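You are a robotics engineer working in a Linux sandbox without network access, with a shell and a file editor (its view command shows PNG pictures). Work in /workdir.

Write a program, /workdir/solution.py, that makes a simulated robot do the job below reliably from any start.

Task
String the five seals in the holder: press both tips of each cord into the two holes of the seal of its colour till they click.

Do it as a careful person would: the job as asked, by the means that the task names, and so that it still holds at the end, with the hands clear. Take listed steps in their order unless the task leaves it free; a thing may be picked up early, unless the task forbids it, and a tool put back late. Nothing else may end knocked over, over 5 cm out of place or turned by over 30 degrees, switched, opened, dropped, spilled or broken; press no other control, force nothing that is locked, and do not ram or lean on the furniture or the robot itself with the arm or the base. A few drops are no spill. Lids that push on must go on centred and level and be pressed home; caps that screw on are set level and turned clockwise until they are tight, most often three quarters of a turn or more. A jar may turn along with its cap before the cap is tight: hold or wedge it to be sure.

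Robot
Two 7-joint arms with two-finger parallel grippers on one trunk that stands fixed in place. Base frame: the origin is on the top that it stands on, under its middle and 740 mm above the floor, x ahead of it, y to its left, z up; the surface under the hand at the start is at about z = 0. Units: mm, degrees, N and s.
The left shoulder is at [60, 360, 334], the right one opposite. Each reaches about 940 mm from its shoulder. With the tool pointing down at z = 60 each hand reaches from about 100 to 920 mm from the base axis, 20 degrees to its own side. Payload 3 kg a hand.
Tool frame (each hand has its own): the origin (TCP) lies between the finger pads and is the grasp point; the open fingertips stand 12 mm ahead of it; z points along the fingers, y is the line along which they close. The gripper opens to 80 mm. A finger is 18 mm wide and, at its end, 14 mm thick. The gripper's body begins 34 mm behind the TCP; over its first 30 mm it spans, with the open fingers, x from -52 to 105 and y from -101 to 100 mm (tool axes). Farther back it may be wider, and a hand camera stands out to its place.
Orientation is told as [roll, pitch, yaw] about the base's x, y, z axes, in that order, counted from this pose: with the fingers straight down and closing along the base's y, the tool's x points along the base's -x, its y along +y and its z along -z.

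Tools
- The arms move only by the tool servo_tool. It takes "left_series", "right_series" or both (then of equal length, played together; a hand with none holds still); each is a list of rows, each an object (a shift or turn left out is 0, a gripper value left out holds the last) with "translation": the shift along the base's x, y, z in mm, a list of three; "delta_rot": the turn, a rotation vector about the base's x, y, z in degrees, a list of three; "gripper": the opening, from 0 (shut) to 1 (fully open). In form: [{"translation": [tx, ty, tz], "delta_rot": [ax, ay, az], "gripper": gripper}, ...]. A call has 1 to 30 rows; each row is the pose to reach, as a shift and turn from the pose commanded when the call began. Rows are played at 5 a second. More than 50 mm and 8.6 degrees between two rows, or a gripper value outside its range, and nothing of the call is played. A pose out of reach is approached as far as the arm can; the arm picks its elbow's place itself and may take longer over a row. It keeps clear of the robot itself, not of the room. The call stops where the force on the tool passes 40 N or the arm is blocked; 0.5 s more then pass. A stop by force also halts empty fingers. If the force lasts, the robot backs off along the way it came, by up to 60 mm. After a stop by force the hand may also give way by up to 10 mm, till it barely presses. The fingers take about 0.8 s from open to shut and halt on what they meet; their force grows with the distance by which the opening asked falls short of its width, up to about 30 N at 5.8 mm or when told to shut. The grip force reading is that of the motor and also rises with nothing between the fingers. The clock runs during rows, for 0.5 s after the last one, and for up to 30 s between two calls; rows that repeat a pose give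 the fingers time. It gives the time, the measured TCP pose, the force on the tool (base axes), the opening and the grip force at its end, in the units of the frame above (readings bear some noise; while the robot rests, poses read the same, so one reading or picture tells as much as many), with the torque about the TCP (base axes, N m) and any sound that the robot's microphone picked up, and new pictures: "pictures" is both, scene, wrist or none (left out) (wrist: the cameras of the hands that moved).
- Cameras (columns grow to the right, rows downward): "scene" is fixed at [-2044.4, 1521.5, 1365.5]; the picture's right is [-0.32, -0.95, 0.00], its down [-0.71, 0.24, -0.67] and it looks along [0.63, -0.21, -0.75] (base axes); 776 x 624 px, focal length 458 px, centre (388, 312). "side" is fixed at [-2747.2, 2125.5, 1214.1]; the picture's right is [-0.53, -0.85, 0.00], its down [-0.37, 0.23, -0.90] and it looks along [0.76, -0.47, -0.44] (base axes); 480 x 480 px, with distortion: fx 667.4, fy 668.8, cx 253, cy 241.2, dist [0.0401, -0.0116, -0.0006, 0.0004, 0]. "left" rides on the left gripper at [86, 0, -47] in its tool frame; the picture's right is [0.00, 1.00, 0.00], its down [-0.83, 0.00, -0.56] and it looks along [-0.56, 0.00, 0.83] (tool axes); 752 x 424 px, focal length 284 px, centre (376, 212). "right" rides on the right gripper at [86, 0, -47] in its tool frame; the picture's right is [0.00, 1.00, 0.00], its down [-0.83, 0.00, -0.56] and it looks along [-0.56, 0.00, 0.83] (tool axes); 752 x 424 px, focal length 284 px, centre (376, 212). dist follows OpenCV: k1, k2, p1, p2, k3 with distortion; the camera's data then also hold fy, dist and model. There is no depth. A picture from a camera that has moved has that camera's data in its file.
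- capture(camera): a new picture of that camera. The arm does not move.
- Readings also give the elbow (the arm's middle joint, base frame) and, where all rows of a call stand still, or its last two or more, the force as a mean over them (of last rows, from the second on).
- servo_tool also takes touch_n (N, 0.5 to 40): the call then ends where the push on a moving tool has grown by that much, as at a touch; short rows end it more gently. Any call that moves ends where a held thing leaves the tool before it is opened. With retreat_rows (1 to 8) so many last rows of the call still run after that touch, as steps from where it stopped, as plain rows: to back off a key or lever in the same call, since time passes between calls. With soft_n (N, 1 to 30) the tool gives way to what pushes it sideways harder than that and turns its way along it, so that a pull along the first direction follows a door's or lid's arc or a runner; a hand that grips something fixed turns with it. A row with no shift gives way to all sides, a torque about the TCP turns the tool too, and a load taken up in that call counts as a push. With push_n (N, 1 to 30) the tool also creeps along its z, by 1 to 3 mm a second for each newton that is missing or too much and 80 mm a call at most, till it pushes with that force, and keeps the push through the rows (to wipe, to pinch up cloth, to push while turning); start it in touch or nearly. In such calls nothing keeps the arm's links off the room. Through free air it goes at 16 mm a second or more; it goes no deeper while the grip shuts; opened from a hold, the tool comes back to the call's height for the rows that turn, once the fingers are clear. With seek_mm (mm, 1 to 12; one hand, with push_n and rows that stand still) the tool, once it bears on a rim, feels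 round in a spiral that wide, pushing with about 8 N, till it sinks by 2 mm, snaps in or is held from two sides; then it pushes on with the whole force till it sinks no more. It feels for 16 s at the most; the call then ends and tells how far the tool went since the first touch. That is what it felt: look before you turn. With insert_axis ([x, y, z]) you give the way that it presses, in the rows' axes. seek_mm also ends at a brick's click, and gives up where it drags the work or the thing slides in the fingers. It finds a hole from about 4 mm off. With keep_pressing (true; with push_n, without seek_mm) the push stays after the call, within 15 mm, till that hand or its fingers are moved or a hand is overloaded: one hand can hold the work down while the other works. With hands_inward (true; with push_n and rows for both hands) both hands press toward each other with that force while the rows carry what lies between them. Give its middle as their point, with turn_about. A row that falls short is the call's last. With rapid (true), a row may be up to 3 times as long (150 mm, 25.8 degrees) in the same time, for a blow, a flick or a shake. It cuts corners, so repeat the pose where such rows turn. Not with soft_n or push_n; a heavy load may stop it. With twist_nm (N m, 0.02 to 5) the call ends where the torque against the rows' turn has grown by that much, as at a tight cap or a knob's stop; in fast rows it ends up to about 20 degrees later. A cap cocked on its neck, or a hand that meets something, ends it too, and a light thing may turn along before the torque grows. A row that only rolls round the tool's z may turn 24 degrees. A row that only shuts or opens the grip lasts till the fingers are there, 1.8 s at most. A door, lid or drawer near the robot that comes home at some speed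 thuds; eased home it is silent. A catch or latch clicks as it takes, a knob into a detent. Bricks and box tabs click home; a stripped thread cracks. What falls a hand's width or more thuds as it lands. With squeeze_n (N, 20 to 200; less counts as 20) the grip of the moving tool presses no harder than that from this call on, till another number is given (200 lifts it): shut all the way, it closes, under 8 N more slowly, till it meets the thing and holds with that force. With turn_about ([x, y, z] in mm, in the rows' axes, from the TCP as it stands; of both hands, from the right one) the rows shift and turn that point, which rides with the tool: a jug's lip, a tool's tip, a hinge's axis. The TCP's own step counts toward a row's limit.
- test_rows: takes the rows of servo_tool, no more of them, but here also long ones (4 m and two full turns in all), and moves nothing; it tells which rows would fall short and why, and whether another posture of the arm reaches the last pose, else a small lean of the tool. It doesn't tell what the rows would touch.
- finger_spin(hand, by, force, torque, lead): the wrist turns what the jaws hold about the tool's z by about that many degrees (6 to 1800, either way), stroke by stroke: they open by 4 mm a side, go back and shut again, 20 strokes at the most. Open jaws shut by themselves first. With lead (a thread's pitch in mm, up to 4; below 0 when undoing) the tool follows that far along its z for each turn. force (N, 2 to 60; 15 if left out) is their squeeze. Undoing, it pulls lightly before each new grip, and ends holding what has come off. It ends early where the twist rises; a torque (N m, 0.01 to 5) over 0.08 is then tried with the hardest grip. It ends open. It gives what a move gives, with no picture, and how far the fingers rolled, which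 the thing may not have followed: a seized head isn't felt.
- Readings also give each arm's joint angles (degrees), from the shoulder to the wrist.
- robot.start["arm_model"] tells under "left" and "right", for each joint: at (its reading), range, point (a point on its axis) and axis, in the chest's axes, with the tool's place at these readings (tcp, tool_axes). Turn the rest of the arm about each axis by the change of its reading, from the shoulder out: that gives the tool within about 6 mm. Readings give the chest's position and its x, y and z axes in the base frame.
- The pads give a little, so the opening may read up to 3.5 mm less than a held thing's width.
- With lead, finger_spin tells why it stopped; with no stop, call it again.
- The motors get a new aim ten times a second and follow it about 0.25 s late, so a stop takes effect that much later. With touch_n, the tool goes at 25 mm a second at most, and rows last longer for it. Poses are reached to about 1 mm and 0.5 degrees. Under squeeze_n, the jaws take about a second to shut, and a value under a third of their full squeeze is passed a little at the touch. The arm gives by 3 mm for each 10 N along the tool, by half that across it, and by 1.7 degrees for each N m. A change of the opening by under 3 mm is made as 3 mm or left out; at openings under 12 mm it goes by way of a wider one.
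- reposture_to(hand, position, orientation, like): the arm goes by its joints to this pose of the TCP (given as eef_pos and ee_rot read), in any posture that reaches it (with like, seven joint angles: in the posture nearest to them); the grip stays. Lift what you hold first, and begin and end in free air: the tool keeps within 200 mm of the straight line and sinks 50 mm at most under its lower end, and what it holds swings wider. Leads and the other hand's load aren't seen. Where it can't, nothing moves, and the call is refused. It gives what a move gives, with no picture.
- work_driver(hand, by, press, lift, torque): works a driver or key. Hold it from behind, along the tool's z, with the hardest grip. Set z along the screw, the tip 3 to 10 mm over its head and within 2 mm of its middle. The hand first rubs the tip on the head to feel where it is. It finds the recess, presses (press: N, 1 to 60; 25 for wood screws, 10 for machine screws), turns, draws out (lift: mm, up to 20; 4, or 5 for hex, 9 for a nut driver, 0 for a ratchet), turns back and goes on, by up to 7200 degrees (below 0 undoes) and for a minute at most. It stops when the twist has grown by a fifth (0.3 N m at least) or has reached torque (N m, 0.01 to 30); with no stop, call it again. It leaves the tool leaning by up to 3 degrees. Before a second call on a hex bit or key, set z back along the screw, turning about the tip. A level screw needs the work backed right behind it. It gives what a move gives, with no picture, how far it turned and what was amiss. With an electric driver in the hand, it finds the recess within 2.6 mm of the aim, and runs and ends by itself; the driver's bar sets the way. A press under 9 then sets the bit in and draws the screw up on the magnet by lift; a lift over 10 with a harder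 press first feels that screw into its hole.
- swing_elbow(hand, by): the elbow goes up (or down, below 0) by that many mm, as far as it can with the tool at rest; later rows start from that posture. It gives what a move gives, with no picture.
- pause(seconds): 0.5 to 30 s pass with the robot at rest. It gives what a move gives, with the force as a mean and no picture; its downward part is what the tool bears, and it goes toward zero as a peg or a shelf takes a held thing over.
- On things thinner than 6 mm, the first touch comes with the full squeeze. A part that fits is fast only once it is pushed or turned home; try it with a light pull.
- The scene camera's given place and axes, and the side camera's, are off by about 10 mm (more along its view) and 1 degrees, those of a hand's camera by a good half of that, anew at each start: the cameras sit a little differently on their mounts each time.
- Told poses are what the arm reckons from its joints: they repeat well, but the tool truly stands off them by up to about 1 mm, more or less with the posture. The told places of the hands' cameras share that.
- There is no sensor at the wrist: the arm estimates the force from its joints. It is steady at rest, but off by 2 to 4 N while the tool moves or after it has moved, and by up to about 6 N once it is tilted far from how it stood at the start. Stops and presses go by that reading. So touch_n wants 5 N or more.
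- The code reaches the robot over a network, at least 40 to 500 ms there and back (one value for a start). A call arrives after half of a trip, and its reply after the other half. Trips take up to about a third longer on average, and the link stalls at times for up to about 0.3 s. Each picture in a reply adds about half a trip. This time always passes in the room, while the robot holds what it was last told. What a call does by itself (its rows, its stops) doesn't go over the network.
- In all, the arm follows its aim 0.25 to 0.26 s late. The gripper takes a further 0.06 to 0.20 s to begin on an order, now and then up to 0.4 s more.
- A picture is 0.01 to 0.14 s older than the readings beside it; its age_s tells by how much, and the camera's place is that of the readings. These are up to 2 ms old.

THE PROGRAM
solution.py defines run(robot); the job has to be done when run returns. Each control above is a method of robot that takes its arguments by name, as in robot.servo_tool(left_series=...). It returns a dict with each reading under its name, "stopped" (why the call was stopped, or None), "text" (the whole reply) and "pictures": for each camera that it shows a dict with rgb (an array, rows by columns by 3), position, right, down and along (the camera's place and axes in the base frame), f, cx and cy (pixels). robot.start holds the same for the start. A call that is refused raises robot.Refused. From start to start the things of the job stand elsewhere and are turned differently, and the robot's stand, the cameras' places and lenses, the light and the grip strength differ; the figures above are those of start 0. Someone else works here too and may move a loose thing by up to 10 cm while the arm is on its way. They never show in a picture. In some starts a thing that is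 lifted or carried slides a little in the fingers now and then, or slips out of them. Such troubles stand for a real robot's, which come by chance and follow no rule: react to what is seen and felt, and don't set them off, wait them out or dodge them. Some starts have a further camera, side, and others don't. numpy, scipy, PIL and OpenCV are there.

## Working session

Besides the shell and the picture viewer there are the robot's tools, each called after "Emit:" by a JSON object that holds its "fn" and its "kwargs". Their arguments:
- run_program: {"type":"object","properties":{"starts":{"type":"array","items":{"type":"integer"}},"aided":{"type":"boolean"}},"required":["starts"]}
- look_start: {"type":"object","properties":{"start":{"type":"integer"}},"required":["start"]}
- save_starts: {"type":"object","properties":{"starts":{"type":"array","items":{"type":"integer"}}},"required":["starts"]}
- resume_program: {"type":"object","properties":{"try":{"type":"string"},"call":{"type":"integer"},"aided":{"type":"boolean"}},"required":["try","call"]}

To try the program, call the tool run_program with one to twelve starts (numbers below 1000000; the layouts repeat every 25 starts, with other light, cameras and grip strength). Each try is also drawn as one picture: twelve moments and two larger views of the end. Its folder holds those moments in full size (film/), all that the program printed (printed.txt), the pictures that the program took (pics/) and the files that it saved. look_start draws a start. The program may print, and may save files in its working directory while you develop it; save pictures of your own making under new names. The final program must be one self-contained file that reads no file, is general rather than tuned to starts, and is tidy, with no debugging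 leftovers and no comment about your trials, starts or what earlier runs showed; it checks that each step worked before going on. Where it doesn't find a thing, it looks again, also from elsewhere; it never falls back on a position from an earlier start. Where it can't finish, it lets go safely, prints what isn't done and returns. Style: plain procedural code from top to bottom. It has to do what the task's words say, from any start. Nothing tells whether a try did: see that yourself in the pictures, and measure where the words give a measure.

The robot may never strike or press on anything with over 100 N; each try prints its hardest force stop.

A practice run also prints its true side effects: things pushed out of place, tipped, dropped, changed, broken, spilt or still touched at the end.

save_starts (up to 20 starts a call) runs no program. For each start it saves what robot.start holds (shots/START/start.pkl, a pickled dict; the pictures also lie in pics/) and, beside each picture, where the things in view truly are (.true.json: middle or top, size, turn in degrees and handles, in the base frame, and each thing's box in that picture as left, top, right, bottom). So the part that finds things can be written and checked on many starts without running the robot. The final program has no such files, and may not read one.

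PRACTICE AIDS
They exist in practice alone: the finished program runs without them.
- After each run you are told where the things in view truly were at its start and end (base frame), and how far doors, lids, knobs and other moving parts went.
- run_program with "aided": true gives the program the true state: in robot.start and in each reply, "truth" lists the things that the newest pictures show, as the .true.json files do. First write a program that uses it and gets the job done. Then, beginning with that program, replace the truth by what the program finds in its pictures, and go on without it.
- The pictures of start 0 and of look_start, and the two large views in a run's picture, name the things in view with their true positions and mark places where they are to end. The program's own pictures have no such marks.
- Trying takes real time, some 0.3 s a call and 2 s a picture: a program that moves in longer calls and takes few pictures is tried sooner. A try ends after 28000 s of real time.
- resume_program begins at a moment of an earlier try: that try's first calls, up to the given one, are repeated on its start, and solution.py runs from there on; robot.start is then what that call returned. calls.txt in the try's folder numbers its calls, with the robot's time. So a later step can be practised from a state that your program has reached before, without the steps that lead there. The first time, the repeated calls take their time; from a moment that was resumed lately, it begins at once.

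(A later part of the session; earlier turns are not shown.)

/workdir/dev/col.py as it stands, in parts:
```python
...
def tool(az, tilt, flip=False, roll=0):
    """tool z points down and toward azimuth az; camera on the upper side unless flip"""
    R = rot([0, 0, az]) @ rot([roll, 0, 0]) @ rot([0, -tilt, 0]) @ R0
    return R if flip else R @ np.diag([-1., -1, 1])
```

View /tmp/m.png

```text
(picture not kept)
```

```bash
mkdir -p /workdir/src; cd /workdir; cat > src/10_head.py <<'E'
"""Strings five loop seals: both tips of each cord go into the seal of its colour.

A tip lies on the bench but goes in upright.  So it is taken with the hand leaning
one way and pressed home with the hand leaning the other way.  A tip that cannot be
taken like that is first laid down where it can.  Units are mm, degrees and N.
"""
from types import SimpleNamespace

import cv2
import numpy as np
from scipy.optimize import least_squares
from scipy.spatial.transform import Rotation

HANDS = ('right', 'left')
SIDE = {'left': 1, 'right': -1}
OTHER = {'left': 'right', 'right': 'left'}
COLOURS = ('red', 'gold', 'blue', 'green', 'white')
UP = np.array([0.0, 0.0, 1.0])

# The arms.
LIMITS = np.array([[-164, 164], [-99, 99], [-164, 164], [6, 174], [-164, 164], [-33, 179], [-209, 119]], float)
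UPPER_ARM, FOREARM, ELBOW_OFFSET, WRIST_OFFSET, WRIST_TO_TCP = 316.0, 384.0, 82.5, 88.0, 207.0
FINGERS_DOWN = np.diag([-1.0, 1.0, -1.0])
PARKED = np.array([40.0, -8.0, -58.0, 138.0, 0.0, 45.0, -20.0])
READY = np.array([55.0, -10.0, 0.0, 135.0, 0.0, 55.0, -45.0])

# The things of the job.  Places along a tip count from its middle toward the pin.
BARREL_RADIUS, PIN_RADIUS, CORD_RADIUS = 4.0, 1.6, 1.2
TIP_TAIL, TIP_TAPER, TIP_SHOULDER, TIP_END = -14.5, -8.5, 5.5, 14.5
CORD_LENGTH = 235.0
SEAL_TOP, SEAL_HALF, SEAL_PITCH, HOLE_OFFSET = 54.0, (5.5, 18.0), 80.0, 10.25
HOLDER_HALF = (23.0, 200.0, 15.0)


class Setback(Exception):
    """A step did not work out; the caller looks again and tries anew."""


# ---------------------------------------------------------------- geometry

def unit(v):
    v = np.asarray(v, float)
    return v / np.maximum(np.linalg.norm(v, axis=-1, keepdims=True), 1e-9)


def rot(vector):
    return Rotation.from_rotvec(np.radians(vector)).as_matrix()


def rotvec(matrix):
    return np.degrees(Rotation.from_matrix(matrix).as_rotvec())


def heading(azimuth):
    a = np.radians(azimuth)
    return np.stack([np.cos(a), np.sin(a), 0 * a], -1)


def azimuth_of(v):
    return np.degrees(np.arctan2(v[1], v[0]))


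def wrapped(angle):
    return (angle + 180.0) % 360.0 - 180.0


def leaning(azimuth, lean):
    """Tool axes with the camera on the side of azimuth and the fingers leaning toward it."""
    return rot([0, 0, azimuth + 180.0]) @ rot([0, lean, 0]) @ FINGERS_DOWN


E
cat > src/20_kin.py <<'E'
# ---------------------------------------------------------------- kinematics

def shoulder(hand):
    return np.array([60.0, 360.0 * SIDE[hand], 334.0])


def turned(axes, about, angle):
    """A stack of frames, each turned about one of its own axes (radians)."""
    i, j = (about + 1) % 3, (about + 2) % 3
    c, s = np.cos(angle)[:, None], np.sin(angle)[:, None]
    out = axes.copy()
    out[:, :, i] = c * axes[:, :, i] + s * axes[:, :, j]
    out[:, :, j] = c * axes[:, :, j] - s * axes[:, :, i]
    return out


def link_frames(hand, q):
    """Origin and axes of the seven links for a stack of postures; the last is the tool."""
    a = np.radians(np.atleast_2d(q))
    mirror = -SIDE[hand]
    top = np.tile(shoulder(hand), (len(a), 1))
    r1 = turned(np.tile(np.eye(3), (len(a), 1, 1)), 2, mirror * a[:, 0])
    r2 = turned(r1, 1, a[:, 1])
    r3 = turned(r2, 2, mirror * a[:, 2])
    elbow = top + r3 @ [ELBOW_OFFSET, 0, UPPER_ARM]
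    r4 = turned(r3, 1, a[:, 3])
    wrist = elbow + r4 @ [-ELBOW_OFFSET, 0, FOREARM]
    r5 = turned(r4, 2, mirror * a[:, 4])
    r6 = turned(r5, 1, a[:, 5])
    tcp = wrist + r6 @ [-WRIST_OFFSET, 0, WRIST_TO_TCP]
    r7 = turned(r6, 2, mirror * a[:, 6])
    return [(top, r1), (top, r2), (elbow, r3), (elbow, r4), (wrist, r5), (wrist, r6), (tcp, r7)]


def tool_pose(hand, q):
    place, axes = link_frames(hand, q)[-1]
    return place[0], axes[0]


def joint_room(q):
    return np.minimum(q - LIMITS[:, 0], LIMITS[:, 1] - q)


def postures(hand, place, axes, step=3.0):
    """The elbow-up postures that reach a tool pose, in closed form for a range of last joint angles."""
    mirror = -SIDE[hand]
    q7 = np.radians(np.arange(LIMITS[6, 0] + 4, LIMITS[6, 1] - 4, step))
    r6 = turned(np.tile(axes, (len(q7), 1, 1)), 2, -mirror * q7)
    span = place - r6 @ [-WRIST_OFFSET, 0, WRIST_TO_TCP] - shoulder(hand)
    a, b = np.hypot(UPPER_ARM, ELBOW_OFFSET), np.hypot(FOREARM, ELBOW_OFFSET)
    span6 = np.einsum('nij,ni->nj', r6, span)
    with np.errstate(invalid='ignore', divide='ignore'):
        q4 = (np.arccos(((span ** 2).sum(1) - a * a - b * b) / (2 * a * b))
              + np.arctan2(ELBOW_OFFSET, UPPER_ARM) + np.arctan2(ELBOW_OFFSET, FOREARM))
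        along = ELBOW_OFFSET * np.sin(q4) + UPPER_ARM * np.cos(q4) + FOREARM
        spread = np.arccos(along / np.hypot(span6[:, 0], span6[:, 2]))
    found = []
    for wrist_way in (1, -1):
        q6 = (np.arctan2(-span6[:, 0], span6[:, 2]) + wrist_way * spread + 1.5) % (2 * np.pi) - 1.5
        r5 = turned(r6, 1, -q6)
        span5 = np.einsum('nij,ni->nj', r5, span)
        q5 = np.arctan2(span5[:, 1], -span5[:, 0])
        r3 = turned(turned(r5, 2, -q5), 1, -q4)
        for s in (1, -1):
            q1 = np.arctan2(s * r3[:, 1, 2], s * r3[:, 0, 2])
            q2 = s * np.arccos(np.clip(r3[:, 2, 2], -1, 1))
            q3 = np.arctan2(s * r3[:, 2, 1], -s * r3[:, 2, 0])
            found.append(np.degrees(np.stack([mirror * q1, q2, mirror * q3, q4, mirror * q5, q6, q7], 1)))
    q = np.concatenate(found)
    return q[(joint_room(q) >= 4).all(1) & (np.abs(q[:, 2]) < 95) & (q[:, 0] > -45) & (np.abs(q[:, 1]) < 75)]


# ---------------------------------------------------------------- clearances

def arm_balls(opening):
    """Balls (link, x, y, z, radius) that cover an arm, its hand, its camera and its fingers."""
    finger = opening / 2 + 7
    balls = [(1, 0, 80, 0, 60), (1, 0, 30, 70, 60), (1, 0, 0, 160, 60),
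             (2, -82, 0, -85, 60), (2, 0, 55, 0, 58), (3, 0, -55, 0, 58), (3, 0, 0, 0, 58), (3, -82, 0, 75, 60),
             (4, 0, 0, -235, 62), (4, 0, 45, -180, 52), (4, 0, 80, -130, 38), (4, 0, 90, -90, 36),
             (4, 0, 95, -50, 38), (4, 0, 45, 0, 52), (4, 0, 82, 0, 52),
             (5, 0, 0, 0, 52), (5, -45, 0, -5, 50), (5, -85, 0, 10, 50), (5, -86, 0, -38, 50), (5, -88, 0, 60, 48),
             (6, 0, 50, -130, 27), (6, 0, 70, -127, 23), (6, 0, -65, -118, 12), (6, 0, -93, -112, 14),
             (6, 0, 0, -95, 33), (6, 26, 0, -120, 22), (6, -26, 0, -120, 22),
             (6, 91, 0, -59, 22), (6, 65, 0, -78, 12), (6, 45, 0, -85, 12)]
    balls += [(6, 0, y, z, 22) for y in (-83, -55, -28, 0, 28, 55, 83) for z in (-85, -52)]
    balls += [(6, -41, y, z, 15) for y in (-8, 8) for z in (-56, -76)]
    balls += [(6, 0, s * (finger + y), z, r) for s in (1, -1) for y, z, r in ((0, 2, 12), (8, -20, 14))]
    return np.array(balls, float)


def box(centre, half, axes=np.eye(3)):
    return np.asarray(centre, float), np.asarray(axes, float), np.asarray(half, float), 0.0


def rod(a, b, radius):
    """A capsule, told as a box without width that has a rounded skin."""
    a, b = np.asarray(a, float), np.asarray(b, float)
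    z = unit(b - a)
    x = unit(np.cross(z, [0.31, 0.77, 0.55]))
    return (a + b) / 2, np.stack([x, np.cross(z, x), z], 1), np.array([0, 0, np.linalg.norm(b - a) / 2]), radius


def distance_to(solids, points):
    """Signed distance from each point to the nearest of some solids."""
    flat = np.ascontiguousarray(points.reshape(-1, 3).T, np.float32)
    nearest = np.full(flat.shape[1], 1e4, np.float32)
    for centre, axes, half, skin in solids:
        d = np.abs(np.float32(axes.T) @ flat - np.float32(centre @ axes)[:, None]) - np.float32(half)[:, None]
        out = np.maximum(d, 0)
        gap = np.sqrt((out * out).sum(0)) + np.minimum(d.max(0), 0) - np.float32(skin)
        np.minimum(nearest, gap, out=nearest)
    return nearest.reshape(points.shape[:-1]).astype(float)


def trunk_solids():
    """The camera mast between the arms and the feet of both arms."""
    solids = [rod([0, 0, 100], [-160, 0, 900], 22), rod([0, 0, 0], [0, 0, 45], 52), box([-14, 0, 96], [90, 30, 10])]
    for hand in HANDS:
        x, y, z = shoulder(hand)
        solids += [rod([x, y, 0], [x, y, 70], 73), rod([x, y, 0], [x, y, z], 60),
                   box([x - 62, y, 10], [88, 95, 10]), box([x - 70, y, 60], [80, 65, 60])]
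    return solids


def idle_arm_solids(job, hand):
    frames = [(place[0], axes[0]) for place, axes in link_frames(hand, joints(job, hand))]
    parts = [(0, (0, -80, 0), (0, 80, 0), 60), (0, (0, 0, -120), (0, -70, -20), 60), (1, (0, 60, 30), (0, 0, 230), 62),
             (2, (0, -60, 0), (0, 60, 0), 60), (3, (0, 0, 0), (-82, 0, 90), 65), (4, (0, 0, -260), (0, 70, 0), 68),
             (5, (0, 0, 0), (-88, 0, -20), 62), (6, (0, 0, -220), (0, 0, -40), 55), (6, (0, -70, -80), (0, 70, -80), 58),
             (6, (0, 0, -80), (91, 0, -59), 25)]
    return [rod(frames[k][0] + frames[k][1] @ a, frames[k][0] + frames[k][1] @ b, r) for k, a, b, r in parts]


def clearances(job, hand, q, solids, opening=None):
    """For a stack of postures, how far each ball of the arm is from the solids and from the arm's own links."""
    balls = arm_balls(job.now[hand + '_opening'] if opening is None else opening)
    frames = link_frames(hand, q)
    link, radius = balls[:, 0].astype(int), balls[:, 4]
    centres = np.concatenate([frames[k][0][:, None] + balls[link == k, 1:4] @ frames[k][1].transpose(0, 2, 1)
                              for k in range(1, 7)], 1)
    gap = distance_to(solids, centres)
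    own = [(0, link >= 4, [rod((0, -80, 0), (0, 80, 0), 60), rod((0, 0, -120), (0, -70, -20), 60)]),
           (4, link == 6, [rod((0, 0, 0), (0, 80, 0), 48), rod((0, 85, 0), (0, 70, -200), 36)])]
    for k, chosen, parts in own:
        local = (centres[:, chosen] - frames[k][0][:, None]) @ frames[k][1]
        gap[:, chosen] = np.minimum(gap[:, chosen], distance_to(parts, local))
    return gap - radius


E
cat > dev/probe.py <<'E'
def joints(job, hand): return np.array(job.now[hand + '_joint angles'], float)
def run(robot):
    import re
    np.set_printoptions(precision=1,suppress=True,linewidth=200)
    job=SimpleNamespace(now=dict(robot.start))
    def rep(h,q):
        p,R=tool_pose(h,q)
        try: job.now.update(robot.reposture_to(hand=h,position=p.tolist(),orientation=Rotation.from_matrix(R@FINGERS_DOWN).as_euler('xyz',degrees=True).tolist(),like=list(map(float,q))))
        except robot.Refused as e: print('refused',h,q); return False
        return True
    rep('left',PARKED); print(joints(job,'left'),tool_pose('left',PARKED)[0])
    rep('right',READY); print(joints(job,'right'),tool_pose('right',READY)[0])
    h='right'
    own=trunk_solids()+idle_arm_solids(job,'left')
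    first=True
    for name,p,R,d in (('body end-plate',[215,0,30],leaning(-90,0),[-1,0,0]),('cam-plate',[215,0,40],leaning(180,0),[-1,0,0]),
                       ('box-plate',[170,0,35],leaning(0,0),[-1,0,0]),('body-leftfoot',[170,200,20],leaning(0,0),[-1,0.3,0]),
                       ('body-leftfoot2',[90,150,20],leaning(-20,0),[0,1,0]),('wrist-leftbase',[260,80,90],leaning(125,-45),[0,1,0]),('body-ownfoot',[150,-170,25],leaning(0,0),[-1,-0.5,0])):
        p=np.array(p,float); d=unit(d)
        up=np.array(job.now['right_eef_pos']); 
        job.now.update(robot.servo_tool(right_series=[{'translation':((np.array([215,up[1]*0.5,150])-up)*k/5).tolist()} for k in range(1,6)]))
        q=postures(h,p,R); c=clearances(job,h,q,own).min(1); s=np.minimum(c,40)+np.minimum(joint_room(q).min(1),20)-0.05*np.abs(q[:,2]); q0=q[s.argmax()]
        q=postures(h,p+[30,0,110],R); c=clearances(job,h,q,own).min(1); q1=q[(np.minimum(c,30)-0.2*np.linalg.norm(q-q0,axis=1)).argmax()]
        if not rep(h,q1) or not rep(h,q0): continue
        r=robot.test_rows(right_series=[{'translation':(d*4*k).tolist()} for k in range(1,31)])
        if first: print(r['text'][:700], [k for k in r])
        r=robot.servo_tool(right_series=[{'translation':(d*5*k).tolist()} for k in range(1,25)],touch_n=12); job.now.update(r)
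        if first: print({k:v for k,v in r.items() if not k.startswith(('left','right_','chest','text'))})
        first=False
        g=clearances(job,h,joints(job,h),own)[0]
        print(name,'went',(np.array(r['right_eef_pos'])-p),r['right_ee_rot'],'gap',g.min().round(1),arm_balls(80)[g.argmin()],joints(job,h),r['stopped'])
        job.now.update(robot.servo_tool(right_series=[{'translation':((p-r['right_eef_pos'])*k/4).tolist()} for k in range(1,5)]))
E
cat src/10_head.py src/20_kin.py dev/probe.py > solution.py
```

```text
(no output)
```

Emit:
{"fn": "run_program", "kwargs": {"starts": [3], "aided": true}}

```text
start 3: the program ran to its end; ended at 83 s after 41 calls; force stops 2, the hardest at 82 N; side effects: none; picture: runs/009_start3/film.png
truly, at the start (base frame, mm): red cord middle [132.0, -40.0, 2.0]; gold cord middle [47.0, 220.0, 2.0]; blue cord middle [70.0, -163.0, 2.0]; green cord middle [151.0, 143.0, 2.0]; white cord middle [95.0, 63.0, 2.0]; seal chart middle [443.0, 131.0, 89.0], turned -84.0 degrees; box of seals middle [516.0, 600.0, 50.0], turned -85.0 degrees; green seal middle [271.0, -50.0, 31.0], turned -90.0 degrees; white seal middle [271.0, -130.0, 31.0], turned -90.0 degrees; blue seal middle [271.0, 30.0, 31.0], turned -90.0 degrees; gold seal middle [271.0, 110.0, 31.0], turned -90.0 degrees
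truly, at the end (base frame, mm): red cord middle [132.0, -40.0, 2.0]; red cord tip middle [195.0, -72.0, 4.0], turned -101.0 degrees; gold cord middle [47.0, 220.0, 2.0]; blue cord middle [70.0, -163.0, 2.0]; blue cord tip middle [134.0, -133.0, 4.0], turned -81.0 degrees; blue cord tip middle [140.0, -171.0, 4.0], turned -81.0 degrees; green cord middle [151.0, 143.0, 2.0]; white cord middle [95.0, 63.0, 2.0]; white seal middle [271.0, -130.0, 31.0], turned -90.0 degrees; green seal middle [271.0, -50.0, 31.0], turned -90.0 degrees; box of seals middle [516.0, 600.0, 50.0], turned -85.0 degrees; blue seal middle [271.0, 30.0, 31.0], turned -91.0 degrees; gold seal middle [271.0, 110.0, 31.0], turned -90.0 degrees; red seal middle [271.0, 190.0, 31.0], turned -90.0 degrees; seal chart middle [443.0, 131.0, 89.0], turned -84.0 degrees
 [47.0, 220.0, 2.0], 'corners': [[106.0, 211.0, 4.0], [13.0, 252.0, 1.0], [1.0, 229.0, 1.0], [88.0, 177.0, 4.0]], 'top_z': 4.0}, {'name': 'blue cord', 'centre': [70.0, -163.0, 2.0], 'corners': [[128.0, -173.0, 4.0], [122.0, -135.0, 4.0], [23.0, -157.0, 1.0], [27.0, -182.0, 1.0]], 'top_z': 4.0}, {'name': 'green cord', 'centre': [151.0, 143.0, 2.0], 'corners': [[202.0, 185.0, 4.0], [195.0, 186.0, 4.0], [108.0, 125.0, 1.0], [122.0, 104.0, 1.0]], 'top_z': 4.0}, {'name': 'white cord', 'centre': [95.0, 63.0, 2.0], 'corners': [[154.0, 71.0, 4.0], [53.0, 84.0, 1.0], [48.0, 59.0, 1.0], [146.0, 33.0, 4.0]], 'top_z': 4.0}, {'name': 'blue seal', 'centre': [271.0, 30.0, 31.0], 'size': [36.0, 11.0, 46.0], 'yaw': -91.0, 'tilt': 0, 'foot_top_z': [8.0, 54.0]}, {'name': 'green seal', 'centre': [271.0, -50.0, 31.0], 'size': [36.0, 11.0, 46.0], 'yaw': -90.0, 'tilt': 0, 'foot_top_z': [8.0, 54.0]}, {'name': 'gold seal', 'centre': [271.0, 110.0, 31.0], 'size':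 [36.0, 11.0, 46.0], 'yaw': -90.0, 'tilt': 0, 'foot_top_z': [8.0, 54.0]}, {'name': 'white seal', 'centre': [271.0, -130.0, 31.0], 'size': [36.0, 11.0, 46.0], 'yaw': -90.0, 'tilt': 0, 'foot_top_z': [8.0, 54.0]}, {'name': 'box of seals', 'centre': [516.0, 600.0, 50.0], 'size': [200.0, 130.0, 100.0], 'yaw': -85.0, 'tilt': 0, 'foot_top_z': [0.0, 100.0]}, {'name': 'red seal', 'centre': [271.0, 190.0, 31.0], 'size': [36.0, 11.0, 46.0], 'yaw': -90.0, 'tilt': 0, 'foot_top_z': [8.0, 54.0]}, {'name': 'seal chart', 'centre': [443.0, 131.0, 89.0], 'size': [300.0, 143.0, 179.0], 'yaw': -84.0, 'tilt': 0, 'foot_top_z': [0.0, 179.0]}], 'pictures': {}}
body end-plate went [-79.2  -0.1  13.4] [-1.2, 1.1, 89.6] gap -43.8 [ 1.  0. 30. 70. 60.] [ 62.5  14.   10.4 158.5 -25.1   9.4   7.9] None
cam-plate went [-81.7   0.1   0. ] [0.0, -0.1, 0.0] gap -43.8 [ 1.  0. 30. 70. 60.] [ 93.   14.7  -9.5 159.2  20.1   6.8  63.8] None
box-plate went [-83.2   0.2  -0.3] [-0.1, -0.1, -179.9] gap -43.8 [ 1.  0. 30. 70. 60.] [  91.6   15.    -3.1  160.5   11.     4.6 -102.5] None
body-leftfoot went [-3.7  1.  -0.1] [0.0, 0.2, -179.9] gap -43.8 [ 1.  0. 30. 70. 60.] [ 75.6  35.5   3.3 120.3  -5.1  24.3 -97.2] None
refused right [ 86.2  29.6   0.3 132.7  -0.5  17.6 -73. ]
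wrist-leftbase went [ -0.4 100.8   0.2] [0.2, -45.0, -55.1] gap -43.8 [ 1.  0. 30. 70. 60.] [  39.1   60.6   54.8   89.6  -66.4  103.7 -193.6] None
body-ownfoot went [-12.7  -6.4  -0.2] [-0.2, -0.1, -180.0] gap -43.8 [ 1.  0. 30. 70. 60.] [  55.1   16.6   -3.1  161.8 -143.3   -1.9   15.4] None
```

```bash
cd /workdir && ls -la . src dev runs shots | head -120 && cat src/10_head.py
```

```text
.:
total 48
drwxr-xr-x  8 agent agent  4096 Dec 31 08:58 .
drwxr-xr-x 22 root  root   4096 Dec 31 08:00 ..
drwxr-xr-x  2 agent agent  4096 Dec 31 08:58 dev
drwxr-xr-x  2 agent agent  4096 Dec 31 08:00 pics
drwxr-xr-x  9 agent agent  4096 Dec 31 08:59 runs
drwxr-xr-x 27 agent agent  4096 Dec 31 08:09 shots
-rw-r--r--  1 agent agent 12373 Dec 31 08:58 solution.py
drwxr-xr-x  2 agent agent  4096 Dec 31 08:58 src
drwxr-xr-x  3 agent agent  4096 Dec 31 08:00 start0

dev:
total 32
drwxr-xr-x 2 agent agent 4096 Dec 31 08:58 .
drwxr-xr-x 8 agent agent 4096 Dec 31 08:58 ..
-rw-r--r-- 1 agent agent 1759 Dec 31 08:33 base.py
-rw-r--r-- 1 agent agent 2656 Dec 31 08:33 col.py
-rw-r--r-- 1 agent agent 1927 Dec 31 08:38 exp.py
-rw-r--r-- 1 agent agent 2937 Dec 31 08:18 kin.py
-rw-r--r-- 1 agent agent  746 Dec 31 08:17 mont.py
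-rw-r--r-- 1 agent agent 2538 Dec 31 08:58 probe.py

runs:
total 36
drwxr-xr-x 9 agent agent 4096 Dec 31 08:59 .
drwxr-xr-x 8 agent agent 4096 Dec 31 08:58 ..
drwxr-xr-x 3 agent agent 4096 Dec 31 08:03 002_start1
drwxr-xr-x 4 agent agent 4096 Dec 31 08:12 004_start3
drwxr-xr-x 4 agent agent 4096 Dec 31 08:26 005_start3
drwxr-xr-x 4 agent agent 4096 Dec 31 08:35 006_start3
drwxr-xr-x 4 agent agent 4096 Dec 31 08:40 007_start3
drwxr-xr-x 4 agent agent 4096 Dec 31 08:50 008_start3
drwxr-xr-x 4 agent agent 4096 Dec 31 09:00 009_start3

shots:
total 108
drwxr-xr-x 27 agent agent 4096 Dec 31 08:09 .
drwxr-xr-x  8 agent agent 4096 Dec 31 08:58 ..
drwxr-xr-x  3 agent agent 4096 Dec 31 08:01 0
drwxr-xr-x  3 agent agent 4096 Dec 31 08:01 1
drwxr-xr-x  3 agent agent 4096 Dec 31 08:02 10
drwxr-xr-x  3 agent agent 4096 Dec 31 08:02 11
drwxr-xr-x  3 agent agent 4096 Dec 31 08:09 12
drwxr-xr-x  3 agent agent 4096 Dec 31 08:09 13
drwxr-xr-x  3 agent agent 4096 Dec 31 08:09 14
drwxr-xr-x  3 agent agent 4096 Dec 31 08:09 15
drwxr-xr-x  3 agent agent 4096 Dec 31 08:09 16
drwxr-xr-x  3 agent agent 4096 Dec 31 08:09 17
drwxr-xr-x  3 agent agent 4096 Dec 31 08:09 18
drwxr-xr-x  3 agent agent 4096 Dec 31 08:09 19
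drwxr-xr-x  3 agent agent 4096 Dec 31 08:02 2
drwxr-xr-x  3 agent agent 4096 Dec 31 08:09 20
drwxr-xr-x  3 agent agent 4096 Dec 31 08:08 21
drwxr-xr-x  3 agent agent 4096 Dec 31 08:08 22
drwxr-xr-x  3 agent agent 4096 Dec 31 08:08 23
drwxr-xr-x  3 agent agent 4096 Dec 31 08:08 24
drwxr-xr-x  3 agent agent 4096 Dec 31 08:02 3
drwxr-xr-x  3 agent agent 4096 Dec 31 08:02 4
drwxr-xr-x  3 agent agent 4096 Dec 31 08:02 5
drwxr-xr-x  3 agent agent 4096 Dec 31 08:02 6
drwxr-xr-x  3 agent agent 4096 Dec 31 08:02 7
drwxr-xr-x  3 agent agent 4096 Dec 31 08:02 8
drwxr-xr-x  3 agent agent 4096 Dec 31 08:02 9

src:
total 20
drwxr-xr-x 2 agent agent 4096 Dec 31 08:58 .
drwxr-xr-x 8 agent agent 4096 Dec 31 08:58 ..
-rw-r--r-- 1 agent agent 2304 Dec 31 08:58 10_head.py
-rw-r--r-- 1 agent agent 7531 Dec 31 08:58 20_kin.py
"""Strings five loop seals: both tips of each cord go into the seal of its colour.

A tip lies on the bench but goes in upright.  So it is taken with the hand leaning
one way and pressed home with the hand leaning the other way.  A tip that cannot be
taken like that is first laid down where it can.  Units are mm, degrees and N.
"""
from types import SimpleNamespace

import cv2
import numpy as np
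from scipy.optimize import least_squares
from scipy.spatial.transform import Rotation

HANDS = ('right', 'left')
SIDE = {'left': 1, 'right': -1}
OTHER = {'left': 'right', 'right': 'left'}
COLOURS = ('red', 'gold', 'blue', 'green', 'white')
UP = np.array([0.0, 0.0, 1.0])

# The arms.
LIMITS = np.array([[-164, 164], [-99, 99], [-164, 164], [6, 174], [-164, 164], [-33, 179], [-209, 119]], float)
UPPER_ARM, FOREARM, ELBOW_OFFSET, WRIST_OFFSET, WRIST_TO_TCP = 316.0, 384.0, 82.5, 88.0, 207.0
FINGERS_DOWN = np.diag([-1.0, 1.0, -1.0])
PARKED = np.array([40.0, -8.0, -58.0, 138.0, 0.0, 45.0, -20.0])
READY = np.array([55.0, -10.0, 0.0, 135.0, 0.0, 55.0, -45.0])

# The things of the job.  Places along a tip count from its middle toward the pin.
BARREL_RADIUS, PIN_RADIUS, CORD_RADIUS = 4.0, 1.6, 1.2
TIP_TAIL, TIP_TAPER, TIP_SHOULDER, TIP_END = -14.5, -8.5, 5.5, 14.5
CORD_LENGTH = 235.0
SEAL_TOP, SEAL_HALF, SEAL_PITCH, HOLE_OFFSET = 54.0, (5.5, 18.0), 80.0, 10.25
HOLDER_HALF = (23.0, 200.0, 15.0)


class Setback(Exception):
    """A step did not work out; the caller looks again and tries anew."""


# ---------------------------------------------------------------- geometry

def unit(v):
    v = np.asarray(v, float)
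    return v / np.maximum(np.linalg.norm(v, axis=-1, keepdims=True), 1e-9)


def rot(vector):
    return Rotation.from_rotvec(np.radians(vector)).as_matrix()


def rotvec(matrix):
    return np.degrees(Rotation.from_matrix(matrix).as_rotvec())


def heading(azimuth):
    a = np.radians(azimuth)
    return np.stack([np.cos(a), np.sin(a), 0 * a], -1)


def azimuth_of(v):
    return np.degrees(np.arctan2(v[1], v[0]))


def wrapped(angle):
    return (angle + 180.0) % 360.0 - 180.0


def leaning(azimuth, lean):
    """Tool axes with the camera on the side of azimuth and the fingers leaning toward it."""
    return rot([0, 0, azimuth + 180.0]) @ rot([0, lean, 0]) @ FINGERS_DOWN
```

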